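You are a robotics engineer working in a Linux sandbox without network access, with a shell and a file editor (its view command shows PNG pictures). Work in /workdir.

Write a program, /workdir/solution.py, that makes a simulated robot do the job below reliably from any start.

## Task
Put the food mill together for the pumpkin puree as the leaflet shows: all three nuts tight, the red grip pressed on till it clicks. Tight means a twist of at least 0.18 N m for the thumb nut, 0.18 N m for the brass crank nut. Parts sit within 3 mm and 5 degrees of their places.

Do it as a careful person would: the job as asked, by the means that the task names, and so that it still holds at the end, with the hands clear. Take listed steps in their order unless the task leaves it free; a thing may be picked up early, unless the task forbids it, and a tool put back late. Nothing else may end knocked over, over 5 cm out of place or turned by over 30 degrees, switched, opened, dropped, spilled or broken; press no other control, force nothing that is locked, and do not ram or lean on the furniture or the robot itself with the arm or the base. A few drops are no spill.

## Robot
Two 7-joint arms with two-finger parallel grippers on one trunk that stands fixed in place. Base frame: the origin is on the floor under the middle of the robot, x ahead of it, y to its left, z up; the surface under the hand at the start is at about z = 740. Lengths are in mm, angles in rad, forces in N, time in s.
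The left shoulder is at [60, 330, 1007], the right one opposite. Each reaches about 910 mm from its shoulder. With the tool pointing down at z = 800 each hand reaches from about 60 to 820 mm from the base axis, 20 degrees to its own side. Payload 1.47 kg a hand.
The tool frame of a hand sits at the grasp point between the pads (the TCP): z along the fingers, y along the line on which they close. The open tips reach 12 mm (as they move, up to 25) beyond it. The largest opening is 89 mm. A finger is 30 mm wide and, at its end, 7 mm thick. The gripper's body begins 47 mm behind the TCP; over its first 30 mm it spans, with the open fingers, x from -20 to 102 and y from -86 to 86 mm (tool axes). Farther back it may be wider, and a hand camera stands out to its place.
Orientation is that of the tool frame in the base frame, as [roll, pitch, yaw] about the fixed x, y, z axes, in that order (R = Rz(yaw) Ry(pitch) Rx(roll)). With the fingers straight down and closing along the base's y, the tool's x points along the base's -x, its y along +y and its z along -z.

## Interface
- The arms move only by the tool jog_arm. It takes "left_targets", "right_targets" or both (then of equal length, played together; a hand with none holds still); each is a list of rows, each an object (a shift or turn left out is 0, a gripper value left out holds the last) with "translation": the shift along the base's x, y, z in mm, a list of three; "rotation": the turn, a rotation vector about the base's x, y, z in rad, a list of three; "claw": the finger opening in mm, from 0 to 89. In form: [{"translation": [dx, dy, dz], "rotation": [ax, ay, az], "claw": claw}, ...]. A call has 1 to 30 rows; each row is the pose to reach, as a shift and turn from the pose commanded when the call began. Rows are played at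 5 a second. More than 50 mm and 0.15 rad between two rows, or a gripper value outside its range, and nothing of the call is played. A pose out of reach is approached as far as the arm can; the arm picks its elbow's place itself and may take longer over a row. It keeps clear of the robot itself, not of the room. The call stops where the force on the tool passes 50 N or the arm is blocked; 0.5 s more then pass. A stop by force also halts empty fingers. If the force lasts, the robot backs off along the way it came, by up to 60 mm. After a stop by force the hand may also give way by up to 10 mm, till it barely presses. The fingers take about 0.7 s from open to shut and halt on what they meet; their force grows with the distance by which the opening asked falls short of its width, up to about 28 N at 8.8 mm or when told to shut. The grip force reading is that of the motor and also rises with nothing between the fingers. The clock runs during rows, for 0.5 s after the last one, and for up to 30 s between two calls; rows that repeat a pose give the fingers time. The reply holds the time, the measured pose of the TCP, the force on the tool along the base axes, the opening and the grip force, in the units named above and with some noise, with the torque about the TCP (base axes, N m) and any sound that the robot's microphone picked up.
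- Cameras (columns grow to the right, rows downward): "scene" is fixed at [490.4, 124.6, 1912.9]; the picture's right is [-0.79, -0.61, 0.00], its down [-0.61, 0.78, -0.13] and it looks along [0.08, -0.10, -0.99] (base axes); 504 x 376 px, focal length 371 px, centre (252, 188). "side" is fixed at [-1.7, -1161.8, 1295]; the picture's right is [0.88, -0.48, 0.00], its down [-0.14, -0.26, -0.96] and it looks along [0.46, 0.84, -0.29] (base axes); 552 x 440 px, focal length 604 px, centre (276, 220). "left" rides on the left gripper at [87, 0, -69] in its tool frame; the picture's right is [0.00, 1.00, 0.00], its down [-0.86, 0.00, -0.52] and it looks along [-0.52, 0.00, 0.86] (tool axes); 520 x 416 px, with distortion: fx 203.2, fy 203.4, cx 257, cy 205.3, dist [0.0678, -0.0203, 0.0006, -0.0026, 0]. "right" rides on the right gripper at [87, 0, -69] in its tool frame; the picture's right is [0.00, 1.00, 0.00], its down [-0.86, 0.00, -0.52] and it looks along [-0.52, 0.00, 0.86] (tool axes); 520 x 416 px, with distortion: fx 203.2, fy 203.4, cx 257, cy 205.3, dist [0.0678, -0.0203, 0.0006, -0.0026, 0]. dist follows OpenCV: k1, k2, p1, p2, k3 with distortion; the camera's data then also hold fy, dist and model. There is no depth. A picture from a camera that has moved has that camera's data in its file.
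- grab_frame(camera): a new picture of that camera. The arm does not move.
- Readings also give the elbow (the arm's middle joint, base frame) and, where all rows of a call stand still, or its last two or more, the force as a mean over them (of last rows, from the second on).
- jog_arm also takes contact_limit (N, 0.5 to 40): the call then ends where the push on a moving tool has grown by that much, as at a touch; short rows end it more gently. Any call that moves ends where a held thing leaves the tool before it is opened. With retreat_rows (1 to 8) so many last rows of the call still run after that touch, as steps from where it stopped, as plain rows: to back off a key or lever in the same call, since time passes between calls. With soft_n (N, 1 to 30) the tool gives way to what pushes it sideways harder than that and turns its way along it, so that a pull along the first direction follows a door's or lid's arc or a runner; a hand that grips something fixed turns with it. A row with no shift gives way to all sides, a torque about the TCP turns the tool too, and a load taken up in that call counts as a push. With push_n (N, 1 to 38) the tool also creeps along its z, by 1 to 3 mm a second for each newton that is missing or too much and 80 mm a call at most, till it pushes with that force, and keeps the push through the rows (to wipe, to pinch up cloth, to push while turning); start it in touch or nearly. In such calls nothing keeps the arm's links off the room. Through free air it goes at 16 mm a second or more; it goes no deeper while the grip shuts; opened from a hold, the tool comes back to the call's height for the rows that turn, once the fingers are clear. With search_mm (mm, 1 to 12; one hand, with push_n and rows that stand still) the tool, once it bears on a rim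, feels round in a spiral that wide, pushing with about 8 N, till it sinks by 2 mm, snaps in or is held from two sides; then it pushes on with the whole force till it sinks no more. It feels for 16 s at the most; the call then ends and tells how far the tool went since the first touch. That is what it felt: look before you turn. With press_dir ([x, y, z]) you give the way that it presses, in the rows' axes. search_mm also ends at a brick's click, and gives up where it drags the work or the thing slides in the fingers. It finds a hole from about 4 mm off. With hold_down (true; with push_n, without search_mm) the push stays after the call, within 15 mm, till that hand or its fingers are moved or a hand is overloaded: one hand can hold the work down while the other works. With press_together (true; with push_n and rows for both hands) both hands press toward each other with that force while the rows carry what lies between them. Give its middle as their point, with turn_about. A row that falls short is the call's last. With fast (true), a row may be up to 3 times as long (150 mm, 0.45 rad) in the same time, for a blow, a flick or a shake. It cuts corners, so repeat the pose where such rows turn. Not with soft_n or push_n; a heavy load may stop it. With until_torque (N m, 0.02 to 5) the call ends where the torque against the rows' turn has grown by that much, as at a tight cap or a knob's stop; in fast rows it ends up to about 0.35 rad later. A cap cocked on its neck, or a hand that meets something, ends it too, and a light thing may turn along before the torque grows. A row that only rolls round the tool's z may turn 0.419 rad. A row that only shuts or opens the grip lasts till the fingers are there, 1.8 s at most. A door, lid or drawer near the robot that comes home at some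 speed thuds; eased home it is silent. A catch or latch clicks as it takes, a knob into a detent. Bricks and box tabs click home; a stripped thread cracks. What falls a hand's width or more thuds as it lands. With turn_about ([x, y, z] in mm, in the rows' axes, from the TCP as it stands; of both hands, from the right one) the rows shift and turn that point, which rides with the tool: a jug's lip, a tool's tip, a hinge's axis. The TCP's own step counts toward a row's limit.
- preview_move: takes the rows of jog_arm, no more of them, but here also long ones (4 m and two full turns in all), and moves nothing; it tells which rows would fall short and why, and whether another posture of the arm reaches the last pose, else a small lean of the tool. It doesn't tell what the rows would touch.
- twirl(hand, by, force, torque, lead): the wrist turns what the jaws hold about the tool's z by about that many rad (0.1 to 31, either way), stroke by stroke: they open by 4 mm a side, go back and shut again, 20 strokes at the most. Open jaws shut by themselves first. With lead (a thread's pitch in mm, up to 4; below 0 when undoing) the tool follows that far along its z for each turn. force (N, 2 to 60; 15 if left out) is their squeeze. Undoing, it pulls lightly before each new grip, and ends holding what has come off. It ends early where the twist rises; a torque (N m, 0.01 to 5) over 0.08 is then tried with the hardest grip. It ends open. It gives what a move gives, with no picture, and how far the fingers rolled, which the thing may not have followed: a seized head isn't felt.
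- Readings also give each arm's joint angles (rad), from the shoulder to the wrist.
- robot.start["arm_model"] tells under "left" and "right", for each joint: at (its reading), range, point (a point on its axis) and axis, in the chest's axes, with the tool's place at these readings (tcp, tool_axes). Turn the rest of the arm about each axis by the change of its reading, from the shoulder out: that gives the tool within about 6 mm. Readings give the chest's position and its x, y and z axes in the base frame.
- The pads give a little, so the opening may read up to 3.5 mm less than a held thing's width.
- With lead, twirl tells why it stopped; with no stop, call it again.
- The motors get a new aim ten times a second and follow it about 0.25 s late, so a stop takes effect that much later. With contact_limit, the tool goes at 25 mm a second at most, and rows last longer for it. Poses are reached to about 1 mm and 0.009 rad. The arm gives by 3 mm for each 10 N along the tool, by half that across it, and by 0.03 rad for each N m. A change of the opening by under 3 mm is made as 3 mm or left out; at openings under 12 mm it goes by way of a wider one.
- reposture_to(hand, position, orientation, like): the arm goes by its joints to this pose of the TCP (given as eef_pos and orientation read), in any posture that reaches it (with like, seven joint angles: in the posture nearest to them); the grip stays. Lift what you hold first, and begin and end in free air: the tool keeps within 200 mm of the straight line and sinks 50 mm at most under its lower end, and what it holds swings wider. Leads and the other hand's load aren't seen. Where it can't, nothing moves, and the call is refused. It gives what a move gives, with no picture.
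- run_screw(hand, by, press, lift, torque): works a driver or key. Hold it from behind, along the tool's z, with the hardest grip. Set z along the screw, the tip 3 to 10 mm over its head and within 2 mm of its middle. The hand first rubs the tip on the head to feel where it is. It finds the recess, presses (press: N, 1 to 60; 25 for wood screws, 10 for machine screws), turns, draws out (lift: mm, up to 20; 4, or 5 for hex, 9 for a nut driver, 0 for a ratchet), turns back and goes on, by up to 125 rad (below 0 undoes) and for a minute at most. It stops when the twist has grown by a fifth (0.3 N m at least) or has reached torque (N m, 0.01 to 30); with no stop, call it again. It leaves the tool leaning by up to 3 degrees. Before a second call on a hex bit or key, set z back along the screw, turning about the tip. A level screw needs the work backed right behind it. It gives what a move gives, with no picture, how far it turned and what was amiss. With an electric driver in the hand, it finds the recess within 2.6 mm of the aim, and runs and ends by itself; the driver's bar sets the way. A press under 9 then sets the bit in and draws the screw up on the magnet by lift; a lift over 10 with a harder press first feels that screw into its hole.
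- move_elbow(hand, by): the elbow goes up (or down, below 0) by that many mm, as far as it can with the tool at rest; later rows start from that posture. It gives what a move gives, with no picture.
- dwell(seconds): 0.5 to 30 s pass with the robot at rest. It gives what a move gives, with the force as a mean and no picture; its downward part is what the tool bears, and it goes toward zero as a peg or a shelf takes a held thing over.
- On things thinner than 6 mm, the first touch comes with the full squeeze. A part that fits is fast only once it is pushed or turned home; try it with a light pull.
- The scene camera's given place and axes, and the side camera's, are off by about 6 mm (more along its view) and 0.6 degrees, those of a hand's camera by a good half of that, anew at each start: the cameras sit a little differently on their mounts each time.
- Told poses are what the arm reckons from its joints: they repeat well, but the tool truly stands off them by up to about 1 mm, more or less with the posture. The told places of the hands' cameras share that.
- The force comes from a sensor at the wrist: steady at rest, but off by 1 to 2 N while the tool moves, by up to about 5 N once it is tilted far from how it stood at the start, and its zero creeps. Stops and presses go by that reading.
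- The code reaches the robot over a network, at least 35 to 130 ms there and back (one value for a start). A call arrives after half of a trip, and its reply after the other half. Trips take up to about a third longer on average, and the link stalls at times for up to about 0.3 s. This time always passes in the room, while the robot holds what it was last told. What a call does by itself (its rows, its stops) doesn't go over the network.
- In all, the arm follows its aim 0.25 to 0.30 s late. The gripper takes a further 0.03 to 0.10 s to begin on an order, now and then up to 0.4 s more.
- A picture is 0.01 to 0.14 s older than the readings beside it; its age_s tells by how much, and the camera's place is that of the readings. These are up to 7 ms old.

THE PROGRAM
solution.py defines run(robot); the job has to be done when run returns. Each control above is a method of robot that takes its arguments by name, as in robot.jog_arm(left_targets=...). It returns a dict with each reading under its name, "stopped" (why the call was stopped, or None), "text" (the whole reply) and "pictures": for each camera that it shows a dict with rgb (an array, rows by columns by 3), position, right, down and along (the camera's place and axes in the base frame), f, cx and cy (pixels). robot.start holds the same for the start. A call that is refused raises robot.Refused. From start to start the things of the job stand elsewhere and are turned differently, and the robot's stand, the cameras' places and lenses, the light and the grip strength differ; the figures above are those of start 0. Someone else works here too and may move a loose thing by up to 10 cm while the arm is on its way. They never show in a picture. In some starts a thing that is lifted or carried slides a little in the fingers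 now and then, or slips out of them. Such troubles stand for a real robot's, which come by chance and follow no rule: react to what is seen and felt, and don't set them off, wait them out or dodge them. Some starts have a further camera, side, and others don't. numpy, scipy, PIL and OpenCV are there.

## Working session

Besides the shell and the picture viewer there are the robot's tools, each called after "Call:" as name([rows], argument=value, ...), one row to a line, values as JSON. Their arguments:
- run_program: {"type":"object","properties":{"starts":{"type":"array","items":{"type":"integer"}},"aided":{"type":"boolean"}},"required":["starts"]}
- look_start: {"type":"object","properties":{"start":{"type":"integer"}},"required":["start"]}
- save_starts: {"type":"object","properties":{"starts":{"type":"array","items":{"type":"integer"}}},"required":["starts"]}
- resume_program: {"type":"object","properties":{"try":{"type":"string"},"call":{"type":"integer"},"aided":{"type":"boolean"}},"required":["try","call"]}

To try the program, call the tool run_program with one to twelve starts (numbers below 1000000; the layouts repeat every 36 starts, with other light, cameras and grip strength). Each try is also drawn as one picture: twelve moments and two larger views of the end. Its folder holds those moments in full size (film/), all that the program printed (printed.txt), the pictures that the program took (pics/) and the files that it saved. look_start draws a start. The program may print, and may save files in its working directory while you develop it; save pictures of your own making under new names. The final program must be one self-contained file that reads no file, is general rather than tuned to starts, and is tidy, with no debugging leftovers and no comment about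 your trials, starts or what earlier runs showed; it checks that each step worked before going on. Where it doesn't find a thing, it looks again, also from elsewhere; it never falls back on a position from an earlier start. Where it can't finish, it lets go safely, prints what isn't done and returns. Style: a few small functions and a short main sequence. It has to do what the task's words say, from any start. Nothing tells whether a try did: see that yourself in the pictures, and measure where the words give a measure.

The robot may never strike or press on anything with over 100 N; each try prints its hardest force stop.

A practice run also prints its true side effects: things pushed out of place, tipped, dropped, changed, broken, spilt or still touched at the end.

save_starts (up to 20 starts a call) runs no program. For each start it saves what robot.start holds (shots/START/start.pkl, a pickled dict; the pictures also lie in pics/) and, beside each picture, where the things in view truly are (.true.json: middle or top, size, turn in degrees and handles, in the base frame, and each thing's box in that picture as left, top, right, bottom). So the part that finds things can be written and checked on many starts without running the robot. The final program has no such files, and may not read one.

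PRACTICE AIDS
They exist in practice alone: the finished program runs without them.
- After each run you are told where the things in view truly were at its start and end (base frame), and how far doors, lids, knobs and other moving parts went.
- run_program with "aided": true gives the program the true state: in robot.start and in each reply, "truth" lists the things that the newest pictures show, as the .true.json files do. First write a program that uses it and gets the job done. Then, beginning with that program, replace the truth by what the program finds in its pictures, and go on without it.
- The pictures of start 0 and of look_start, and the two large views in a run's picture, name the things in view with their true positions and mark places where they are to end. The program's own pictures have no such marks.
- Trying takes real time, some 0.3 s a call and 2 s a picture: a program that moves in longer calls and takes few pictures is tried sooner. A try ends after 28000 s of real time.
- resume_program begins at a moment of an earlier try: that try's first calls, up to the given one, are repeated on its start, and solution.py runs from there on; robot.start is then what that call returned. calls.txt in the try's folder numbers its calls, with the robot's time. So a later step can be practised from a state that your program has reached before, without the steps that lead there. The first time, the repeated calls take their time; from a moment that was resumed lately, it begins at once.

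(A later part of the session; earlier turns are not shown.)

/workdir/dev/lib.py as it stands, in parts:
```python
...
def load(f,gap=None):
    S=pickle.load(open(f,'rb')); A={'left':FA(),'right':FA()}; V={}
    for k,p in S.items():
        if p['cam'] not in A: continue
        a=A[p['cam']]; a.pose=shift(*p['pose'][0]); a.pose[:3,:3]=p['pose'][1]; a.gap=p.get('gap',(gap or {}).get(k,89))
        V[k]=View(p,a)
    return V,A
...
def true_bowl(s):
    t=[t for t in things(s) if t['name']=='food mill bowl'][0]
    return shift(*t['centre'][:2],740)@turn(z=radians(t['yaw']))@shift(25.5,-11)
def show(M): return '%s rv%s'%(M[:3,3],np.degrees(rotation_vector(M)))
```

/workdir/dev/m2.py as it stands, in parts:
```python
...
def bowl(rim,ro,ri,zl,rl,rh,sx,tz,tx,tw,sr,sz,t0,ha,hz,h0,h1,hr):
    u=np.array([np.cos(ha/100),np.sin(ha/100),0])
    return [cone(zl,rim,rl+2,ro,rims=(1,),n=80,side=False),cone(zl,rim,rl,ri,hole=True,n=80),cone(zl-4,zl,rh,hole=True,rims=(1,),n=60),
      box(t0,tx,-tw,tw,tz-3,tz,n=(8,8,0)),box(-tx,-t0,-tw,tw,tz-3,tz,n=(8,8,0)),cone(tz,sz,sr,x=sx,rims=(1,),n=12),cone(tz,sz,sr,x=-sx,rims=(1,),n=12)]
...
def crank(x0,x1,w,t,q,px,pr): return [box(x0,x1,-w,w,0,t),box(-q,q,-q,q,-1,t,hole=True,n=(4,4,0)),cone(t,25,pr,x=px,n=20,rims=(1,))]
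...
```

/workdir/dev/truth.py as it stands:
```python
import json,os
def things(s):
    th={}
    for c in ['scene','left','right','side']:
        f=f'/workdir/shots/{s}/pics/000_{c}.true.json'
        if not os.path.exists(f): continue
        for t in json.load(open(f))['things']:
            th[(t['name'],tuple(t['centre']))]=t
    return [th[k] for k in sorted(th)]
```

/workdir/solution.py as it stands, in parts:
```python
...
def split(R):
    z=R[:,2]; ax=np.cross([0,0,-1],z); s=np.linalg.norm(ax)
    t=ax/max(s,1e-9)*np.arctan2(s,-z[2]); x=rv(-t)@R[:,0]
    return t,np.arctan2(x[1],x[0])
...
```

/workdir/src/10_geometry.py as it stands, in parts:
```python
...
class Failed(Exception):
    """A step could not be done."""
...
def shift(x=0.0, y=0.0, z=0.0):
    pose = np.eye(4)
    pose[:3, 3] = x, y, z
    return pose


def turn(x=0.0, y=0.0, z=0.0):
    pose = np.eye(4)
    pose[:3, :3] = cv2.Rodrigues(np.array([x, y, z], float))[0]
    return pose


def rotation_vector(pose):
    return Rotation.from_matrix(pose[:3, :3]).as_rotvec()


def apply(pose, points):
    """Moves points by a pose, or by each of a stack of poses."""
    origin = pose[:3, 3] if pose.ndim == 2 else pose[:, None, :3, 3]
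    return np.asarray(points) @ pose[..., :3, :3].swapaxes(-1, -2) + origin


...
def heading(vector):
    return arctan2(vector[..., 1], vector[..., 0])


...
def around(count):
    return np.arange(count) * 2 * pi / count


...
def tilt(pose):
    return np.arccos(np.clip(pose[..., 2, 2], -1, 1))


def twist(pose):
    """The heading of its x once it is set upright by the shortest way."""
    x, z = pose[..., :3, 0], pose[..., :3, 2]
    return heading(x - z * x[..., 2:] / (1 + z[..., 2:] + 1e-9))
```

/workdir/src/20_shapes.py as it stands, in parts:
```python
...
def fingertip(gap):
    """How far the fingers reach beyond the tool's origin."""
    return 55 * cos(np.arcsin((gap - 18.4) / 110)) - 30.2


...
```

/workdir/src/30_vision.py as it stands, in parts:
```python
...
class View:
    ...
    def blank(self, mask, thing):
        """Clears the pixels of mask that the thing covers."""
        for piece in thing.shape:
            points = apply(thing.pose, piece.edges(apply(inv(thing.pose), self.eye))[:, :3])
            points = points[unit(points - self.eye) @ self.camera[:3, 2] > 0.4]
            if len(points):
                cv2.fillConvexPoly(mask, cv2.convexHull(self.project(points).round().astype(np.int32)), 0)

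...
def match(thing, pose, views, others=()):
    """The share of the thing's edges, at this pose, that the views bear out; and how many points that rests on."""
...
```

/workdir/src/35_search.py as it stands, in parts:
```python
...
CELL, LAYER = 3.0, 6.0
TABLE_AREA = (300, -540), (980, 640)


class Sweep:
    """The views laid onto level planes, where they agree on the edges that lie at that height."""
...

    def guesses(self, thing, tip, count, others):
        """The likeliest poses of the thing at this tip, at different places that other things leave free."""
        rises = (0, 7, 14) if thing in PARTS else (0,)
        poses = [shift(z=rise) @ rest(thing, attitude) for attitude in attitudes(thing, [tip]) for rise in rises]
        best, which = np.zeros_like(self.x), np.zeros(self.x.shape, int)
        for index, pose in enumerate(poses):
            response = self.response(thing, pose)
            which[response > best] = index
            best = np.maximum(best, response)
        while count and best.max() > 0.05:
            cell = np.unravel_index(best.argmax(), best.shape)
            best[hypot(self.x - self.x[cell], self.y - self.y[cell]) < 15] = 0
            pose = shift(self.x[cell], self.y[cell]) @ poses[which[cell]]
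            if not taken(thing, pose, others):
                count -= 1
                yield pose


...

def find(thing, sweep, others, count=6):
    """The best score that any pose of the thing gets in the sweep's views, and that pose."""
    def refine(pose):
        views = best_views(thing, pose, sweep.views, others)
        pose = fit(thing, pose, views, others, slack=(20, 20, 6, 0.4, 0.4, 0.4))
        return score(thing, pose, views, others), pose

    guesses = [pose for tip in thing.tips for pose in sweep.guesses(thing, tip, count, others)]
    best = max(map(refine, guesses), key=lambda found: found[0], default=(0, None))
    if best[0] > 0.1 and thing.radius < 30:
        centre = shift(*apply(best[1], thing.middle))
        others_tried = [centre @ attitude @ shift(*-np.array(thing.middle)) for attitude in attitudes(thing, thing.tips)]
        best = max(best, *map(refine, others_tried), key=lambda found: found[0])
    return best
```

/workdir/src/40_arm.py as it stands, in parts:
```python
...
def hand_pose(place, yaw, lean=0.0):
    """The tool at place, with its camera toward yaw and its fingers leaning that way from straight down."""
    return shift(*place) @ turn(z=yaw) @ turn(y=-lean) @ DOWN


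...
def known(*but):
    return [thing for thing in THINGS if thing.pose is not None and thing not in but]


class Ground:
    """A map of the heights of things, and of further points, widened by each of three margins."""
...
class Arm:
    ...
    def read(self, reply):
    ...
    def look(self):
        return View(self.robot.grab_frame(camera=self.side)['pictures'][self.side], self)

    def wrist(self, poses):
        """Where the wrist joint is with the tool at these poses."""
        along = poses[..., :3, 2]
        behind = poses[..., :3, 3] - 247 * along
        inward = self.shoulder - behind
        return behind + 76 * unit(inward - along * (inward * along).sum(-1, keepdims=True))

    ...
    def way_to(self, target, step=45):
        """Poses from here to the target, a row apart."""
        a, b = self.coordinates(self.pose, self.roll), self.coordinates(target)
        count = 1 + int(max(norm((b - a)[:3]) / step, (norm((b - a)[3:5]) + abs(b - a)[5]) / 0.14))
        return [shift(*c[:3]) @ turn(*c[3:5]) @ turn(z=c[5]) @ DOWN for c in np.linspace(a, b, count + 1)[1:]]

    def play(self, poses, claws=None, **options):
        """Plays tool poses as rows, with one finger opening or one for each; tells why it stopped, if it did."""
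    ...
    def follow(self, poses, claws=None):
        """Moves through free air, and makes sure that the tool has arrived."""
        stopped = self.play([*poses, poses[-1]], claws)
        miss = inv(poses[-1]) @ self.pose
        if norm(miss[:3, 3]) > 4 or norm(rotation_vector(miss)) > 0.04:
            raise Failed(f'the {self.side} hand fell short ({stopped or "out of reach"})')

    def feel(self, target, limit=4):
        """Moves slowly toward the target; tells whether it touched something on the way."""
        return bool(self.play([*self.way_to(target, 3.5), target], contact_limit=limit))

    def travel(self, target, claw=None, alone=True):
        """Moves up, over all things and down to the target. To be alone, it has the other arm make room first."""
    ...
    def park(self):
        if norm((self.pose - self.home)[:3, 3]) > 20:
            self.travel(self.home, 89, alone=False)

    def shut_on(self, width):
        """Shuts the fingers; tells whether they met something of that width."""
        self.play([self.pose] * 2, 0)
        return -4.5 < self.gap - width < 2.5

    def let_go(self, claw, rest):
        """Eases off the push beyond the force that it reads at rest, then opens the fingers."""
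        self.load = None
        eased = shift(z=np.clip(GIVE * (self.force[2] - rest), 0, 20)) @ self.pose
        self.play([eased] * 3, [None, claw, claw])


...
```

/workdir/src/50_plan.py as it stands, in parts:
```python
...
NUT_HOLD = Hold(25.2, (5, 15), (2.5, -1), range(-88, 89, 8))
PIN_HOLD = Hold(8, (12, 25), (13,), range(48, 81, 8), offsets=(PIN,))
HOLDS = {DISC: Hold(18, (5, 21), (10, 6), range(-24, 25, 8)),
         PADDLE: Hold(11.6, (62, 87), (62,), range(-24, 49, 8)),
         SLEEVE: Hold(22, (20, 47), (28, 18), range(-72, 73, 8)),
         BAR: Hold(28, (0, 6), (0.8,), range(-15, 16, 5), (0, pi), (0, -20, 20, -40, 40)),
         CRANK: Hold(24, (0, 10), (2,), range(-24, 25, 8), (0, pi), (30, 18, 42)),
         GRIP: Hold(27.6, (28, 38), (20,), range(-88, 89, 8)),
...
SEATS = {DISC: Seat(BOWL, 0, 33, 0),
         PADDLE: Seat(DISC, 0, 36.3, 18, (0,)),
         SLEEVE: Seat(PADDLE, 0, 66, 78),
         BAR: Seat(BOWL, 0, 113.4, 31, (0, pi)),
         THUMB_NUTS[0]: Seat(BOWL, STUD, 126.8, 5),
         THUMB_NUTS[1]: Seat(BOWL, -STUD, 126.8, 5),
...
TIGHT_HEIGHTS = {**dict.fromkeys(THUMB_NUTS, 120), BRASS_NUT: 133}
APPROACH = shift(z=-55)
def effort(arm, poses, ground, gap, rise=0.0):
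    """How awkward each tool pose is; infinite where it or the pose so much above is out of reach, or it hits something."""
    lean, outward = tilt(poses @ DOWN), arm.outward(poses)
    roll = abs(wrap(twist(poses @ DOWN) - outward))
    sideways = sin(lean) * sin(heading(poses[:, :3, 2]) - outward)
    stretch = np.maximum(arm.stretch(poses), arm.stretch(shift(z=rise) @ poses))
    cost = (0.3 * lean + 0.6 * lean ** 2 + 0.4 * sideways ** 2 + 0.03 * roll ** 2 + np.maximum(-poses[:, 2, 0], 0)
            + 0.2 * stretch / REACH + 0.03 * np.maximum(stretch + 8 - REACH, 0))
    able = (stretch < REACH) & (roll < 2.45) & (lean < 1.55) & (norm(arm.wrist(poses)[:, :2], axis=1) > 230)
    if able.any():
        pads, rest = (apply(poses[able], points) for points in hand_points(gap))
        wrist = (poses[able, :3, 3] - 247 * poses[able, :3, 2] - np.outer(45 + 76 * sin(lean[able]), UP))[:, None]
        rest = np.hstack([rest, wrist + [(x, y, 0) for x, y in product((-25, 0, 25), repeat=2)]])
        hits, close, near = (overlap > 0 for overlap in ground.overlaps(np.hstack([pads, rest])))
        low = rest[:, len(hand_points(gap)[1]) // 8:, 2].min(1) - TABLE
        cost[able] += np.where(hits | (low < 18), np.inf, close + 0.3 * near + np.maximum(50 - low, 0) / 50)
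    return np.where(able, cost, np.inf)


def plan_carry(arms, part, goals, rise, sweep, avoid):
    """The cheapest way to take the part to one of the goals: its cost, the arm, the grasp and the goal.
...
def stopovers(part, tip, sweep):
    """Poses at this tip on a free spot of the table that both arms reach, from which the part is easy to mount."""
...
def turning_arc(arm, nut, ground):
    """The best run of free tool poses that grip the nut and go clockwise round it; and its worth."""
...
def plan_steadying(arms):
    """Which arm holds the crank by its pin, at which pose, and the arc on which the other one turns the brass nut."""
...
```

```bash
cd /workdir; python3 - <<'E'
p='/workdir/src/50_plan.py'; s=open(p).read()
s=s.replace("""            + 0.2 * stretch / REACH + 0.03 * np.maximum(stretch + 8 - REACH, 0))
""","""            + 0.2 * stretch / REACH + 0.03 * np.maximum(stretch + 8 - REACH, 0)
            + np.maximum(-arm.wrist(poses)[:, 1] / arm.shoulder[1], 0))
""")
open(p,'w').write(s)
E
cat > src/60_look.py <<'E'
# ---------------------------------------------------------------- looking round

FLAT = (20, 20, 0.3, 0.002, 0.002, 0.3)


def nearest(arms, place):
    return min(arms, key=lambda arm: norm(arm.shoulder - place))


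def overview(arms, attempt=0):
    """Views of the whole table, from other places at each attempt."""
    views = []
    for arm in arms:
        for x, y in (400, 310), (670, 400), (680, 200), (500, 90):
            place = np.array([x + 25 * sin(2 * attempt), (y - 40 * sin(attempt)) * np.sign(arm.shoulder[1]), 1000])
            arm.travel(hand_pose(place, 0, 0.3 + x / 3000), 89)
            views.append(arm.look())
    return views


def close_views(arm, place, attempt=0):
    """Two views from above of what lies at this place."""
    views, height = [], max([930] + [thing.place[2] + 75 for thing in known() if thing.mounted])
    sides = place[:2] - (70, 0) + np.outer((-80, 80), (sin(attempt), cos(attempt)))
    for x, y in sorted(sides, key=lambda side: norm(side - arm.pose[:2, 3])):
        ahead = np.clip(x, 400, 750)
        arm.travel(hand_pose((ahead, y, height), 0, np.clip(0.45 + (x - ahead) / 280, 0, 0.75)), 89)
        views.append(arm.look())
    return views


def calibrate(arm):
    """Corrects the arm's camera, and the bowl's pose, by three views of the bowl."""
    toward = (BOWL.place - arm.shoulder)[:2]
    place, views, results = (*arm.shoulder[:2] + toward * min(1, 640 / norm(toward)), 965), [], []
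    for roll in -1.7, 0, 1.7:
        arm.travel(hand_pose(place, heading(toward) + roll), 89)
        views.append(arm.look())
    for depth in range(-10, 11, 5):
        arm.camera_error = shift(z=depth)
        pose = fit(BOWL, BOWL.pose, views, slack=FLAT, reaches=(10, 8, 6, 5, 4, 3, 2, 2), calibrate=arm)
        results.append((match(BOWL, pose, views)[0], pose, arm.camera_error))
    share, BOWL.pose, arm.camera_error = max(results, key=lambda result: result[0])
    return share > 0.45


def find_fixtures(arms):
    """Finds the bowl and the leaflets and corrects the cameras; gives the views of the table."""
    for attempt in range(3):
        views, BOWL.pose = overview(arms, attempt), None
        share, BOWL.pose = find(BOWL, Sweep(views, TABLE_AREA), [], 3, FLAT)
        if share and all(calibrate(arm) for arm in arms[::-1]):
            break
    else:
        raise Failed('the bowl was not found')
    for leaflet in LEAFLETS:
        share, pose = find(leaflet, Sweep(views, LEAFLET_AREA, known()), known(), 2, FLAT)
        leaflet.pose = pose if share > 0.35 else None
    return views


def find_parts(views, first=None, wrong=()):
    """Finds all loose parts anew, beginning with first, which is not at any of the wrong places."""
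    loose = sorted((part for part in PARTS if not part.mounted), key=lambda part: part is not first)
    sweep = Sweep(views, TABLE_AREA, known(*loose))
    for part in loose:
        part.pose = None
    for part in loose:
        share, pose = find(part, sweep, known(), 12 if part in (PADDLE, SLEEVE, first) else 5,
                           wrong=wrong if part is first else ())
        part.pose = pose if share > (0.05 if part is first else 0.2) else None


def stand_upright(part, views):
    """Sets the part's pose upright where the views agree with that about as well."""
    if tilt(part.pose) < 0.2:
        pose = shift(*part.place) @ turn(z=twist(part.pose)) @ shift(*-np.array(part.middle))
        pose = fit(part, pose, views, known(part), (5, 5, 5, 1e-4, 1e-4, 0.2))
        if match(part, pose, views, known(part))[0] > match(part, part.pose, views, known(part))[0] - 0.04:
            part.pose = pose


def locate(arms, part):
    """Finds a loose part from close by, searching the table again where it is not there; gives the close views."""
    wrong = []
    for attempt in range(5):
        if part.pose is None:
            find_parts(overview(arms, attempt + 1), part, wrong)
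        if part.pose is not None:
            place, part.pose = part.place, None
            views = close_views(nearest(arms, place), place, attempt)
            share, pose = find(part, Sweep(views, (place[:2] - 125, place[:2] + 125), known()), known())
            if share > 0.34 - 0.03 * attempt:
                part.pose = pose
                stand_upright(part, views)
                return views
            if share < 0.2:
                wrong.append(place)
    raise Failed(f'the {part.name} was not found')


def move_mill(pose):
    change = pose @ inv(BOWL.pose)
    for thing in [BOWL, *(part for part in PARTS if part.mounted)]:
        thing.pose = change @ thing.pose


def locate_mill(arms):
    """Finds the bowl again, in case it was moved; gives the views."""
    for attempt in range(3):
        views = close_views(nearest(arms, BOWL.place), BOWL.place, attempt)
        if not refit_mill(views, 0.45):
            share, pose = find(BOWL, Sweep(views, (BOWL.place[:2] - 240, BOWL.place[:2] + 240)), [], 3, FLAT)
            if share > 0.3:
                move_mill(pose)
        if refit_mill(views):
            return views
    raise Failed('the bowl was not found')


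def refit_mill(views, least=0.3):
    """Updates the mill's pose; tells whether the views show it there."""
    pose = fit(BOWL, BOWL.pose, views, known(BOWL), (3, 3, 0.3, 0.002, 0.002, 0.03))
    there = match(BOWL, pose, views, known(BOWL))[0] > least
    if there:
        move_mill(pose)
    return there


def refit_part(part, views, yaws=(0,)):
    """Updates the pose of a part that sits in the mill, trying it at these turns about the mill's axis; gives its match."""
    axis, others = shift(*BOWL.pose[:3, 3]), known(part)
    poses = [fit(part, axis @ turn(z=yaw) @ inv(axis) @ part.pose, views, others, (1, 1, 0.4, 0.01, 0.01, 0.15)) for yaw in yaws]
    share, part.pose = max(((match(part, pose, views, others)[0], pose) for pose in poses), key=lambda found: found[0])
    return share


def refit_load(arm, view):
    """Updates how the part lies in the fingers, where it may have slid or swung, and takes it out of the view."""
    part, pads, results = arm.load, arm.pose @ shift(z=15), []
    for slide, swing in product((0, 4, 8), (0, -0.2, 0.2)):
        start = shift(z=-slide) @ pads @ turn(y=swing) @ inv(pads) @ part.pose
        pose = fit(part, start, [view], slack=(2, 0.7, 1, 0.03, 0.1, 0.03), axes=arm.pose[:3, :3], reaches=(6, 5, 4, 3, 2, 2))
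        results.append((match(part, pose, [view])[0] - 0.06 * bool(slide or swing), pose))
    part.pose = max(results, key=lambda result: result[0])[1]
    arm.held = inv(arm.pose) @ part.pose
    view.blank(view.clear, part)
E
cat > src/70_steps.py <<'E'
# ---------------------------------------------------------------- steps

def pick(arm, part, grasp, views, avoid):
    """Takes the part up. Where the fingers land on something, the way that they close is added to avoid."""
    hold, others = HOLDS[part], known(part)
    arm.travel(part.pose @ grasp @ APPROACH, hold.opening)
    view, lean = arm.look(), 0.1 if tilt(part.pose) > 0.02 else 1e-4
    pose = fit(part, part.pose, [view, *views], others, (3, 3, 2, lean, lean, 0.1))
    if match(part, pose, [view], others)[0] < 0.2:
        raise Failed(f'the {part.name} is not where it was')
    part.pose, rest = pose, arm.force[2]
    if arm.feel(pose @ grasp):
        if norm((arm.pose - pose @ grasp)[:3, 3]) > 0.35 * np.ptp(hold.zone):
            avoid.append(arm.pose[:3, 1])
            raise Failed(f'something is in the way beside the {part.name}')
        arm.let_go(hold.opening, rest - 1)
    if not arm.shut_on(hold.width):
        raise Failed(f'the fingers missed the {part.name}')
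    arm.load, arm.held = part, inv(arm.pose) @ pose


def set_down(arm, goal):
    """Puts the held part on the table."""
    part = arm.load
    arm.travel(shift(z=25) @ goal @ inv(arm.held))
    refit_load(arm, arm.look())
    rest = arm.force[2]
    arm.feel(shift(z=-20) @ goal @ inv(arm.held), 3)
    arm.let_go(HOLDS[part].opening, rest)


def line_up(arm, spin):
    """Looks at the held part and the mill; gives the tool pose at which the part is on its seat."""
    view, seat = arm.look(), SEATS[arm.load]
    refit_load(arm, view)
    if not refit_mill([view]):
        raise Failed('the bowl is not where it was')
    if seat.host is not BOWL:
        refit_part(seat.host, [view])
    return seat.pose @ spin @ inv(arm.held)


def insert(arm, goal):
    """Lowers the held part onto its seat, feeling for the hole where it meets a rim, and lets go."""
    part = arm.load
    seat = SEATS[part]
    spin, hover = inv(seat.pose) @ goal, shift(z=seat.entry + 6)
    arm.travel(shift(z=max(seat.entry + 25, 125 - seat.height)) @ goal @ inv(arm.held))
    for _ in range(3):
        arm.feel(hover @ line_up(arm, spin))
        target = line_up(arm, spin)
        arm.follow(arm.way_to(hover @ target))
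        rest = arm.force[2]
        if lower(arm, target[2, 3]):
            arm.let_go(HOLDS[part].opening, rest)
            part.pose = seat.pose @ spin
            return
        arm.play(arm.way_to(shift(z=target[2, 3] + seat.entry + 20 - arm.pose[2, 3]) @ arm.pose, 10))
    raise Failed(f'the {part.name} does not go onto its seat')


def lower(arm, height):
    """Feels down till the tool bears at this height; tells whether it got there."""
    for _ in range(4):
        if not arm.feel(shift(z=height - 6 - arm.pose[2, 3]) @ arm.pose):
            return False
        if arm.pose[2, 3] < height + 1.8:
            return True
        before = arm.pose[2, 3]
        held = arm.play([arm.pose] * 3, push_n=8, search_mm=4, press_dir=[0, 0, -1])
        if arm.pose[2, 3] < height + (3.5 if held else 1.8):
            return True
        if arm.pose[2, 3] > before - 2:
            return False
    return False


def sits(part, views):
    """Whether the views show the part on its seat."""
    seat = SEATS[part]
    part.pose = seat.pose @ turn(z=twist(part.pose) - twist(seat.pose) if part.pose is not None else 0)
    part.mounted = refit_mill(views) and refit_part(part, views) > 0.25 and norm((part.pose - seat.pose)[:3, 3]) < 3
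    return part.mounted


def carry(arms, part, avoid):
    """Takes the part to its seat, or to a stopover where it can't get there as it lies; tells which it was."""
    seat, views = SEATS[part], locate(arms, part)
    sweep = Sweep(views, (part.place[:2] - 90, part.place[:2] + 90), known())
    goals = np.array([seat.pose @ turn(z=spin) for spin in seat.spins])
    plan, direct = plan_carry(arms, part, goals, seat.entry + 25, sweep, avoid), True
    if plan[0] > 4:
        middle = Sweep(close_views(nearest(arms, part.place), np.array([470, 0, 0])), ((300, -330), (690, 330)), known())
        for tip in part.tips[-1:] if part is GRIP else (0, part.tips[-1]):
            other = plan_carry(arms, part, stopovers(part, tip, middle), 40, sweep, avoid)
            if other[0] + 1 < plan[0]:
                plan, direct = other, False
    if plan[0] == np.inf:
        raise Failed(f'the {part.name} lies where no hand can take it')
    _, arm, grasp, goal = plan
    home = part.pose
    pick(arm, part, grasp, views, avoid)
    try:
        (insert if direct else set_down)(arm, goal)
    finally:
        if arm.load:
            set_down(arm, home)
    arm.follow(arm.way_to(shift(z=45) @ arm.pose, 15))
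    return direct and (sits(part, [arm.look()]) or sits(part, locate_mill(arms)))


def mount(arms, part):
    avoid = []
    for _ in range(7):
        try:
            if carry(arms, part, avoid):
                return
        except Failed as trouble:
            print(f'Trying again: {trouble}.')
            locate_mill(arms)
    raise Failed(f'the {part.name} could not be put in place')


def take_stand(arm, nut, arc, alone=True):
    """Brings the open fingers round the nut, on the arc; gives the arc, centred by a last look."""
    start = arc[len(arc) // 2]
    arm.travel(shift(z=35) @ start, NUT_HOLD.opening, alone)
    view = arm.look()
    if not refit_mill([view]):
        raise Failed('the bowl is not where it was')
    refit_part(nut, [view])
    arc = shift(*nut.pose[:2, 3] - axis_of(arc)) @ arc
    if arm.feel(arc[len(arc) // 2]):
        raise Failed(f'the fingers do not get round the {nut.name}')
    return arc


def axis_of(arc):
    """Where the upright axis stands that an arc of poses goes round."""
    motion = arc[-1] @ inv(arc[0])
    return np.linalg.solve(np.eye(2) - motion[:2, :2], motion[:2, 3])


def stroke(arm, arc, stride, push, torque):
    """Goes back along the arc, grips and turns along it; tells how far, and whether the torque was reached."""
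    def index():
        return int(np.argmin([norm(rotation_vector(inv(arm.pose) @ pose)) for pose in arc]))
    arm.follow([*arc[index():0:-stride], arc[0]])
    rest = arm.force[2]
    if not arm.shut_on(NUT_HOLD.width):
        raise Failed('the nut is not between the fingers')
    pushed = shift(z=-GIVE * push) @ arc
    stopped = arm.play([*pushed[:-1:stride], pushed[-1]], until_torque=torque)
    turned = index() * 0.133
    arm.let_go(NUT_HOLD.width + 12, rest)
    return turned, bool(stopped)


def run_down(arms, nut, push):
    """Spins the nut down most of its thread; gives the arm and its arc."""
    ground = Ground(known(nut))
    (worth, arc), arm = max(((turning_arc(arm, nut, ground), arm) for arm in arms), key=lambda plan: plan[0][0])
    if not worth:
        raise Failed(f'no hand can turn the {nut.name}')
    arc, left = take_stand(arm, nut, arc), 30
    while left > 0.5:
        turned, seated = stroke(arm, arc[:int(left / 0.133) + 2], 3 if tilt(arc[0] @ DOWN) < 0.01 else 1, push, 0.12)
        left = 0 if seated else left - turned
    return arm, arc


def tighten(arm, nut, arc, push):
    """Turns the nut till it stands the torque in two strokes running, and checks that it is down."""
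    stops = 0
    for _ in range(8 + 250 // len(arc)):
        stops = stops + 1 if stroke(arm, arc, 1, push * (stops == 0), TORQUE)[1] else 0
        if stops == 2:
            break
    arm.follow(arm.way_to(shift(z=35) @ arm.pose, 15))
    nut.pose = shift(*nut.pose[:2, 3], TABLE + TIGHT_HEIGHTS[nut])
    view = arm.look()
    if stops < 2 or not refit_mill([view]) or refit_part(nut, [view]) < 0.25:
        raise Failed(f'the {nut.name} did not get tight')


TORQUE = 0.25


def fasten_bar(arms, nut):
    arm, arc = run_down(arms, nut, 2)
    tighten(arm, nut, arc, 0)


def fasten_crank(arms):
    """Runs the brass nut down, then tightens it while the other hand holds the crank."""
    arm, arc = run_down(arms, BRASS_NUT, 10)
    arm.follow(arm.way_to(shift(z=35) @ arm.pose, 15))
    refit_part(CRANK, locate_mill(arms), around(24))
    plan = plan_steadying(arms)
    if not plan:
        raise Failed('no hand can hold the crank')
    helper, hand, arc = plan
    grasp = inv(CRANK.pose) @ hand
    helper.travel(hand @ APPROACH, 30)
    view = helper.look()
    refit_mill([view])
    refit_part(CRANK, [view])
    rest = helper.force[2]
    if helper.feel(CRANK.pose @ grasp) or not helper.shut_on(PIN_HOLD.width):
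        raise Failed('the fingers missed the crank')
    tighten(helper.other, BRASS_NUT, take_stand(helper.other, BRASS_NUT, arc, alone=False), 10)
    helper.other.park()
    helper.let_go(30, rest)
    helper.follow(helper.way_to(helper.pose @ APPROACH, 15))


def press_grip(arms):
    """Presses the grip home with shut fingers."""
    ground, top = Ground(known(GRIP)), shift(*apply(GRIP.pose, (0, 0, 42)))
    hands = np.array([top @ hand_pose((0, 0, 0), yaw, lean) @ shift(z=-fingertip(0))
                      for yaw, lean in product(around(24), radians((0, 8, 16)))])
    costs = np.array([effort(arm, hands, ground, 0, 20) for arm in arms])
    which, index = np.unravel_index(costs.argmin(), costs.shape)
    arm = arms[which]
    arm.travel(shift(z=15) @ hands[index], 0)
    arm.feel(shift(z=-8) @ hands[index])
    for force in 12, 18, 24, 30, 36:
        arm.play([arm.pose] * 8, push_n=force, press_dir=[0, 0, -1])
        if 'click' in arm.text:
            break
    else:
        print('no click')
    arm.play(arm.way_to(shift(z=60) @ arm.pose, 10))
E
cat > src/80_run.py <<'E'
def run(robot):
    arms = left, right = Arm(robot, 'left'), Arm(robot, 'right')
    left.other, right.other = right, left
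    for thing in THINGS:
        thing.pose, thing.mounted = None, False
    try:
        find_parts(find_fixtures(arms))
        for part in DISC, PADDLE, SLEEVE, BAR:
            mount(arms, part)
        for nut in THUMB_NUTS:
            mount(arms, nut)
            fasten_bar(arms, nut)
        mount(arms, CRANK)
        mount(arms, BRASS_NUT)
        fasten_crank(arms)
        mount(arms, GRIP)
        press_grip(arms)
    except Failed as trouble:
        print(f'Not done: {trouble}.')
    for arm in arms:
        arm.park()
E
python3 - <<'E'
p='/workdir/src/35_search.py'; s=open(p).read()
s=s.replace("TABLE_AREA = (300, -540), (980, 640)\n","TABLE_AREA = (300, -540), (980, 640)\nLEAFLET_AREA = (680, -800), (960, 300)\n")
s=s.replace("def guesses(self, thing, tip, count, others):","def guesses(self, thing, tip, count, others, wrong):")
s=s.replace("""        while count and best""","""        for x, y, _ in wrong:
            best[hypot(self.x - x, self.y - y) < 25] = 0
        while count and best""")
s=s.replace("def find(thing, sweep, others, count=6):","def find(thing, sweep, others, count=6, slack=(20, 20, 6, 0.4, 0.4, 0.4), wrong=()):")
s=s.replace("fit(thing, pose, views, others, slack=(20, 20, 6, 0.4, 0.4, 0.4))","fit(thing, pose, views, others, slack)")
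s=s.replace("sweep.guesses(thing, tip, count, others)]","sweep.guesses(thing, tip, count, others, wrong)]")
open(p,'w').write(s)
E
cat > dev/t13.py <<'E'
exec(open('/workdir/dev/lib.py').read())
for s in map(int,sys.argv[1:]):
    V,A=load(f'/workdir/runs/014_start{s}/shots.pkl'); t0=time.time(); vs=[v for k,v in V.items() if 'c' not in k]
    for t in THINGS: t.pose=None
    q,M=find(BOWL,Sweep(vs,TABLE_AREA),[],3,FLAT); T=true_bowl(s); BOWL.pose=M; o=''
    t1=time.time()-t0
    for l in LEAFLETS:
        q2,L=find(l,Sweep(vs,LEAFLET_AREA,known()),known(),2,FLAT); o+=' L%.2f %s'%(q2,L[:2,3].round() if L is not None else None); l.pose=L if q2>.3 else None
    print(s,'%.2f'%q,show(inv(T)@M),o,'%.0f %.0fs'%(t1,time.time()-t0),flush=True)
E
export OMP_NUM_THREADS=1 OPENBLAS_NUM_THREADS=1; python3 dev/t13.py 1 4 5 7 9 10 & python3 dev/t13.py 14 19 30 32 34 35; wait
```

```text
1 0.44 [-0.52 -5.14 -1.33] rv[-0.24  0.13  0.43]  L0.74 [ 827. -658.] L0.57 [821.  34.] 3 7s
14 0.60 [0.96 3.78 1.62] rv[0.18 0.14 0.15]  L0.82 [ 888. -515.] L0.85 [880. 132.] 4 7s
4 0.67 [ 2.3  -3.69 -0.02] rv[-0.02  0.03 -0.12]  L0.76 [ 786. -613.] L0.56 [770.  29.] 3 6s
19 0.51 [-3.47 -1.05  0.26] rv[0.18 0.08 0.35]  L0.83 [ 837. -509.] L0.43 [828. 115.] 4 7s
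5 0.30 [-2.84 -2.98 -1.32] rv[-0.08 -0.14 -0.09]  L0.86 [ 835. -563.] L0.58 [834.  44.] 3 6s
30 0.44 [-0.21  0.86  1.37] rv[ 0.24 -0.09 -0.68]  L0.79 [814. -54.] L0.72 [ 832. -664.] 4 7s
7 0.53 [-4.62 -1.87 -1.46] rv[-0.14  0.25  0.3 ]  L0.79 [ 773. -132.] L0.62 [ 784. -552.] 3 6s
32 0.67 [-0.47 -1.09  1.3 ] rv[ 0.06 -0.01  0.46]  L0.67 [ 788. -655.] L0.63 [774.   0.] 3 6s
9 0.49 [-1.38  0.78 -2.08] rv[-0.22 -0.39  0.03]  L0.84 [ 834. -563.] L0.61 [831.  52.] 4 7s
34 0.28 [-3.69 -9.23 -0.85] rv[-0.09  0.1   0.2 ]  L0.79 [837. -55.] L0.74 [ 835. -656.] 4 7s
10 0.40 [ 2.6  -3.32 -0.72] rv[-0.09  0.04 -0.09]  L0.78 [829. -23.] L0.72 [ 828. -660.] 3 6s
35 0.30 [ 2.29  0.56 -0.88] rv[-0.01 -0.11 -0.51]  L0.74 [ 782. -613.] L0.73 [785. -11.] 3 6s
```

```bash
cd /workdir; ls runs/014_start1/pics runs/014_start1; cat runs/014_start1/calls.txt | head; cat runs/014_start1/pics/002_right.json; df -h . | tail -1; du -sh runs
```

```text
runs/014_start1:
calls.txt
film
film.png
l0.png
l1.png
l2.png
lc0.png
lc1.png
lc2.png
log.txt
pics
printed.txt
r0.png
r1.png
rc0.png
rc1.png
rc2.png
shots.pkl
solution.py

runs/014_start1/pics:
000_left.json
000_left.png
000_right.json
000_right.png
000_scene.json
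000_scene.png
000_side.json
000_side.png
004_right.json
004_right.png
006_right.json
006_right.png
011_left.json
011_left.png
013_left.json
013_left.png
016_left.json
016_left.png
020_left.json
020_left.png
024_left.json
024_left.png
026_left.json
026_left.png
029_right.json
029_right.png
031_right.json
031_right.png
035_right.json
035_right.png
1 4.6 s jog_arm
2 6.5 s jog_arm
3 6.6 s grab_frame
4 9.0 s jog_arm
5 9.1 s grab_frame
6 11.3 s jog_arm
7 16.0 s jog_arm
8 17.7 s jog_arm
9 17.8 s grab_frame
10 19.8 s jog_arm
/dev/vda        252G  1.9G   80G   3% /
377M	runscat: runs/014_start1/pics/002_right.json: No such file or directory
```

```bash
cd /workdir; cat > src/90_debug.py <<'E'


# ================================================================ debug appendix
import pickle, time, traceback
np.set_printoptions(precision=1, suppress=True, linewidth=250)
_LOG, _VIEWS, _S = open('log.txt', 'w'), open('views.pkl', 'wb'), dict(n=0, t=0, truth={}, t0=time.time(), depth=0)
_NM = {'bowl': 'food mill bowl', 'sieve disc': 'sieve disc', 'paddle': 'mill paddle', 'cross bar': 'cross bar', 'crank': 'mill crank', 'red grip': 'crank grip',
       'brass nut': 'brass crank nut', 'first thumb nut': 'thumb nut', 'second thumb nut': 'thumb nut', 'sleeve': 'bearing sleeve', 'leaflet': 'leaflet'}
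_CEN = {'bowl': (-25.5, 11, 66), 'sieve disc': (0, 0, 10.5), 'paddle': (0, 16, 54), 'cross bar': (0, 0, 3), 'crank': (33, 0, 12.5), 'red grip': (0, 0, 21), 'sleeve': (0, 0, 23.5), 'leaflet': (96, 0, 133)}


def _log(*a):
    print('%4d t%.0f w%.0f' % (_S['n'], _S['t'], time.time() - _S['t0']), ' ' * _S['depth'], *a, file=_LOG, flush=True)


def _desc(t, pose=None):
    pose = t.pose if pose is None else pose
    if pose is None:
        return t.name + ' None'
    c = apply(pose, _CEN.get(t.name, (0, 0, 7.5)))
    s = '%s %s y%.1f t%.1f' % (t.name, c, np.degrees(twist(pose)), np.degrees(tilt(pose)))
    T = _S['truth'].get(_NM[t.name])
    if T:
        x = min(T, key=lambda x: norm(c - x['centre']))
        s += ' ERR %s (y%d t%d)' % (c - x['centre'], x['yaw'], x['tilt'])
    return s


class _Proxy:
    def __init__(self, robot):
        self.r, self.start, self.Refused = robot, robot.start, robot.Refused

    def __getattr__(self, name):
        def call(**kw):
            o = getattr(self.r, name)(**kw)
            _S['n'] += 1
            _S['t'] = o.get('time', _S['t'])
            if o.get('truth') and name == 'grab_frame':
                for k in {t['name'] for t in o['truth']}:
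                    _S['truth'][k] = [t for t in o['truth'] if t['name'] == k]
            if name != 'grab_frame':
                h = 'left' if 'left_targets' in kw or kw.get('hand') == 'left' else 'right'
                extra = [l[:200] for l in o['text'].split('\n') if l and not l.startswith(('left_', 'right_', 'chest', 'time', 'stops so', 'left joints', 'right joints', 'truth'))]
                _log('.', h[0], len(kw.get(h + '_targets', [])), {k: v for k, v in kw.items() if 'targets' not in k and k != 'press_dir'} or '', np.array(o[h + '_eef_pos']), np.degrees(o[h + '_orientation']),
                     'F', o[h + '_wrist_force'], 'T', o[h + '_torque'], 'g', o[h + '_finger_gap'], 'q', np.array(o[h + '_joint angles'])[4:], extra or '')
            return o
        return call


_look = Arm.look


def _look2(arm):
    v = _look(arm)
    v.n = _S['n']
    p = dict(v.lens)
    p['rgb'] = cv2.imencode('.png', p['rgb'])[1]
    pickle.dump(dict(n=v.n, picture=p, side=arm.side, pose=arm.pose, gap=arm.gap, error=arm.camera_error, truth=dict(_S['truth']), load=arm.load and THINGS.index(arm.load),
                     poses=[t.pose for t in THINGS], mounted=[t.mounted for t in THINGS]), _VIEWS)
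    _VIEWS.flush()
    _log('look', arm.side)
    return v


Arm.look = _look2


def _trace(name, after=None, before=None):
    f = globals()[name]

    def g(*a, **kw):
        if before:
            _log('>', name, before(*a, **kw))
        _S['depth'] += 1
        try:
            r = f(*a, **kw)
        except Failed as e:
            _log('FAILED in', name, e)
            raise
        finally:
            _S['depth'] -= 1
        if after:
            _log('=', name, after(r, *a, **kw))
        return r
    globals()[name] = g


_match = match


def match(*a):
    _S['match'] = r = _match(*a)
    return r


def _plan(r, arms, part, *a):
    if len(r) < 2:
        return 'none'
    return '%.2f %s lean %.0f>%.0f yaw %.0f>%.0f goal %s' % (r[0], r[1].side, *[np.degrees(f(p @ r[2] @ DOWN)) for f in (tilt, twist) for p in (part.pose, r[3])], r[3][:3, 3])


_trace('find', lambda r, t, *a, **k: '%.2f %s' % (r[0], _desc(t, r[1]) if r[1] is not None else t.name))
_trace('calibrate', lambda r, arm: '%s %s %s %s' % (r, arm.camera_error[:3, 3], np.degrees(rotation_vector(arm.camera_error)), _desc(BOWL)))
_trace('stand_upright', lambda r, t, v: _desc(t))
_trace('refit_mill', lambda r, *a: '%s m%.2f/%d %s' % (r, *_S['match'], _desc(BOWL)))
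_trace('refit_part', lambda r, t, *a: 'm%.2f/%d %s' % (r, _S['match'][1], _desc(t)))
_trace('refit_load', lambda r, arm, v: 'from %s moved %s %s %s' % (_S['held'][:3, 3], (arm.held - _S['held'])[:3, 3], np.degrees(rotation_vector(arm.held @ inv(_S['held']))), _desc(arm.load)))
_rl = refit_load


def refit_load(arm, view):
    _S['held'] = arm.held
    clear = view.clear.copy()
    _rl(arm, view)
    clear, view.clear = view.clear, clear
    _log('  load match %.2f/%d' % _match(arm.load, arm.load.pose, [view]))
    view.clear = clear


_trace('plan_carry', _plan)
_trace('pick', lambda r, arm, part, *a: 'm%.2f gap %.1f %s' % (_S['match'][0], arm.gap, _desc(part)), lambda arm, part, *a: part.name)
_trace('insert', lambda r, *a: '', lambda *a: '')
_trace('set_down', None, lambda *a: '')
_trace('lower', lambda r, arm, h: '%s above %.1f' % (r, arm.pose[2, 3] - h))
_trace('sits', lambda r, t, v: '%s %s' % (r, t.name))
_trace('stroke', lambda r, *a: '%.2f %s' % r)
_trace('mount', lambda r, arms, t: 'MOUNTED ' + t.name, lambda arms, t: t.name)
_trace('tighten', lambda r, arm, t, *a: 'TIGHT ' + t.name, lambda arm, t, arc, *a: '%s arc %d' % (arm.side, len(arc)))
_trace('run_down', None, lambda arms, t, *a: t.name)
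_trace('locate', None, lambda arms, t: t.name)
_trace('press_grip', lambda *a: 'PRESSED', lambda *a: '')
_run = run


def run(robot):
    try:
        _run(_Proxy(robot))
    except Exception:
        _log(traceback.format_exc())
        print('CRASH', traceback.format_exc()[-300:])
    _log('END')
E
cat > build.sh <<'E'
#!/bin/bash
cd /workdir
join() { first=1; for f in "$@"; do [ $first = 1 ] || printf '\n\n'; first=0; sed -e :a -e '/^\n*$/{$d;N;ba' -e '}' $f; done; }
if [ "$1" = clean ]; then join src/[1-8]*.py > solution.py; else join src/[1-9]*.py > solution.py; fi
python3 -m py_compile solution.py && wc -l solution.py; python3 -m pyflakes solution.py 2>/dev/null
E
chmod +x build.sh; ./build.sh
```

```text
1436 solution.py
```

Call:
run_program(starts=[0,1,4,9], aided=true)

```text
start 0: the program ran to its end; ended at 122 s after 37 calls; force stops 0; side effects: none; picture: runs/015_start0/film.png
truly, at the start (base frame, mm): food mill bowl middle [627.0, -34.0, 806.0], turned -90.0 degrees; sieve disc middle [525.0, 180.0, 750.0], turned -105.0 degrees; mill paddle middle [367.0, -205.0, 794.0], turned -109.0 degrees; bearing sleeve middle [433.0, -41.0, 763.0], turned 40.0 degrees; cross bar middle [705.0, 360.0, 758.0], turned 3.0 degrees; mill crank middle [639.0, 169.0, 752.0], turned 95.0 degrees; thumb nut middle [716.0, -316.0, 755.0], turned -76.0 degrees; thumb nut middle [423.0, -93.0, 747.0], turned -55.0 degrees; brass crank nut middle [588.0, -327.0, 755.0], turned -39.0 degrees; crank grip middle [747.0, 209.0, 753.0], turned -154.0 degrees
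truly, at the end (base frame, mm): food mill bowl middle [627.0, -34.0, 806.0], turned -90.0 degrees; sieve disc middle [525.0, 180.0, 750.0], turned -105.0 degrees; mill paddle middle [367.0, -205.0, 794.0], turned -109.0 degrees; bearing sleeve middle [433.0, -41.0, 763.0], turned 40.0 degrees; cross bar middle [705.0, 360.0, 758.0], turned 3.0 degrees; mill crank middle [639.0, 169.0, 752.0], turned 95.0 degrees; thumb nut middle [716.0, -316.0, 755.0], turned -76.0 degrees; thumb nut middle [423.0, -93.0, 747.0], turned -55.0 degrees; brass crank nut middle [588.0, -327.0, 755.0], turned -39.0 degrees; crank grip middle [747.0, 209.0, 753.0], turned -154.0 degrees; clear panel cover middle [605.0, -445.0, 768.0], turned 0.0 degrees; mill parts board middle [598.0, -275.0, 750.0], turned -92.0 degrees; ribbed rest middle [706.0, 335.0, 747.0], turned -87.0 degrees
Trying again: the left hand fell short (stopped in row 6 (left hand): the arm was blocked (forearm on something outside); the commanded pose is now the measured one).
Not done: the left hand fell short (stopped in row 4 (left hand): the arm was blocked (forearm on something outside); the commanded pose is now the measured one).
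CRASH ^^^
  File "solution.py", line 678, in follow
    raise Failed(f'the {self.side} hand fell short ({stopped or "out of reach"})')
<run_path>.Failed: the left hand fell short (stopped in row 4 (left hand): the arm was blocked (forearm on something outside); the commanded pose is now the measured one)

start 1: the program ran to its end; ended at 120 s after 37 calls; force stops 0; side effects: none; picture: runs/015_start1/film.png
truly, at the start (base frame, mm): food mill bowl middle [677.0, -35.0, 806.0], turned -90.0 degrees; sieve disc middle [474.0, 80.0, 750.0], turned -88.0 degrees; mill paddle middle [625.0, -275.0, 802.0], turned -90.0 degrees; bearing sleeve middle [747.0, -172.0, 750.0], turned -2.0 degrees; cross bar middle [701.0, 353.0, 758.0], turned -12.0 degrees; mill crank middle [646.0, 314.0, 767.0], turned -12.0 degrees; thumb nut middle [725.0, -337.0, 755.0], turned 0.0 degrees; thumb nut middle [475.0, -218.0, 747.0], turned -103.0 degrees; brass crank nut middle [848.0, -342.0, 747.0], turned 160.0 degrees; crank grip middle [469.0, 247.0, 753.0], turned 57.0 degrees; mill parts board middle [665.0, -275.0, 750.0], turned -90.0 degrees; clear panel cover middle [655.0, -445.0, 768.0], turned 0.0 degrees
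truly, at the end (base frame, mm): food mill bowl middle [677.0, -35.0, 806.0], turned -90.0 degrees; sieve disc middle [474.0, 80.0, 750.0], turned -88.0 degrees; mill paddle middle [625.0, -275.0, 802.0], turned -90.0 degrees; bearing sleeve middle [747.0, -172.0, 750.0], turned -2.0 degrees; cross bar middle [701.0, 353.0, 758.0], turned -12.0 degrees; mill crank middle [646.0, 314.0, 767.0], turned -12.0 degrees; thumb nut middle [725.0, -337.0, 755.0], turned 0.0 degrees; thumb nut middle [475.0, -218.0, 747.0], turned -103.0 degrees; brass crank nut middle [848.0, -342.0, 747.0], turned 160.0 degrees; crank grip middle [469.0, 247.0, 753.0], turned 57.0 degrees; clear panel cover middle [655.0, -445.0, 768.0], turned 0.0 degrees; mill parts board middle [665.0, -275.0, 750.0], turned -90.0 degrees; ribbed rest middle [696.0, 329.0, 747.0], turned -102.0 degrees
Trying again: the left hand fell short (stopped in row 7 (left hand): the arm was blocked (forearm on something outside); the commanded pose is now the measured one).
Not done: the left hand fell short (stopped in row 4 (left hand): the arm was blocked (forearm on something outside); the commanded pose is now the measured one).
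CRASH ^^^^^^^^^^^^^^^^^^^^^^^^^^^^^^^^^^
  File "solution.py", line 678, in follow
    raise Failed(f'the {self.side} hand fell short ({stopped or "out of reach"})')
<run_path>.Failed: the left hand fell short (stopped in row 4 (left hand): the arm was blocked; the commanded pose is now the measured one)

start 4: the program ran to its end; ended at 148 s after 52 calls; force stops 0; side effects: none; picture: runs/015_start4/film.png
truly, at the start (base frame, mm): food mill bowl middle [627.0, 15.0, 806.0], turned -90.0 degrees; sieve disc middle [438.0, 127.0, 750.0], turned -101.0 degrees; mill paddle middle [500.0, -263.0, 802.0], turned -16.0 degrees; bearing sleeve middle [611.0, -269.0, 771.0], turned 161.0 degrees; cross bar middle [585.0, 376.0, 758.0], turned 14.0 degrees; mill crank middle [654.0, 295.0, 756.0], turned 124.0 degrees; thumb nut middle [599.0, -211.0, 755.0], turned 3.0 degrees; thumb nut middle [877.0, -241.0, 747.0], turned 149.0 degrees; brass crank nut middle [599.0, -156.0, 752.0], turned -172.0 degrees; crank grip middle [709.0, 199.0, 753.0], turned -26.0 degrees; ribbed rest middle [591.0, 352.0, 747.0], turned -76.0 degrees; mill parts board middle [615.0, -234.0, 750.0], turned -89.0 degrees; clear panel cover middle [605.0, -395.0, 768.0], turned 0.0 degrees
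truly, at the end (base frame, mm): food mill bowl middle [627.0, 15.0, 806.0], turned -90.0 degrees; sieve disc middle [616.0, -10.0, 784.0], turned -94.0 degrees; mill paddle middle [500.0, -263.0, 802.0], turned -16.0 degrees; bearing sleeve middle [611.0, -269.0, 771.0], turned 161.0 degrees; cross bar middle [585.0, 376.0, 758.0], turned 14.0 degrees; mill crank middle [654.0, 295.0, 756.0], turned 124.0 degrees; thumb nut middle [599.0, -211.0, 755.0], turned 3.0 degrees; thumb nut middle [877.0, -241.0, 747.0], turned 149.0 degrees; brass crank nut middle [599.0, -156.0, 752.0], turned -172.0 degrees; crank grip middle [709.0, 199.0, 753.0], turned -26.0 degrees; ribbed rest middle [591.0, 352.0, 747.0], turned -76.0 degrees; clear panel cover middle [605.0, -395.0, 768.0], turned 0.0 degrees; mill parts board middle [615.0, -234.0, 750.0], turned -89.0 degrees
Trying again: the left hand fell short (stopped in row 14 (left hand): the arm was blocked; the commanded pose is now the measured one).
Not done: the left hand fell short (stopped in row 5 (left hand): the arm was blocked; the commanded pose is now the measured one).
CRASH ^^^
  File "solution.py", line 678, in follow
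    raise Failed(f'the {self.side} hand fell short ({stopped or "out of reach"})')
<run_path>.Failed: the left hand fell short (stopped in row 5 (left hand): the arm was blocked (forearm on something outside); the commanded pose is now the measured one)

start 9: the program ran to its end; ended at 1772 s after 622 calls; force stops 0; side effects: none; picture: runs/015_start9/film.png
truly, at the start (base frame, mm): food mill bowl middle [677.0, 65.0, 806.0], turned -90.0 degrees; sieve disc middle [544.0, 259.0, 750.0], turned -92.0 degrees; mill paddle middle [873.0, -242.0, 794.0], turned 87.0 degrees; bearing sleeve middle [484.0, -27.0, 763.0], turned -166.0 degrees; cross bar middle [709.0, 444.0, 758.0], turned -14.0 degrees; mill crank middle [614.0, 406.0, 766.0], turned 179.0 degrees; thumb nut middle [492.0, -81.0, 747.0], turned -148.0 degrees; thumb nut middle [696.0, -176.0, 755.0], turned -73.0 degrees; brass crank nut middle [394.0, -127.0, 747.0], turned 57.0 degrees; crank grip middle [771.0, 279.0, 753.0], turned -129.0 degrees
truly, at the end (base frame, mm): food mill bowl middle [677.0, 65.0, 806.0], turned -90.0 degrees; sieve disc middle [544.0, 259.0, 750.0], turned -92.0 degrees; mill paddle middle [873.0, -242.0, 794.0], turned 87.0 degrees; bearing sleeve middle [484.0, -27.0, 763.0], turned -166.0 degrees; cross bar middle [709.0, 444.0, 758.0], turned -14.0 degrees; mill crank middle [614.0, 406.0, 766.0], turned 179.0 degrees; thumb nut middle [492.0, -81.0, 747.0], turned -148.0 degrees; thumb nut middle [696.0, -176.0, 755.0], turned -73.0 degrees; brass crank nut middle [394.0, -127.0, 747.0], turned 57.0 degrees; crank grip middle [771.0, 279.0, 753.0], turned -129.0 degrees; clear panel cover middle [655.0, -345.0, 768.0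], turned 0.0 degrees; ribbed rest middle [703.0, 420.0, 747.0], turned -104.0 degrees
Trying again: the left hand fell short (stopped in row 15 (left hand): the arm was blocked; the commanded pose is now the measured one).
Trying again: the sieve disc was not found.
Trying again: the sieve disc was not found.
Trying again: the sieve disc lies where no hand can take it.
Trying again: the sieve disc was not found.
Trying again: the sieve disc was not found.
Trying again: the sieve disc was not found.
Not done: the sieve disc could not be put in place.
```

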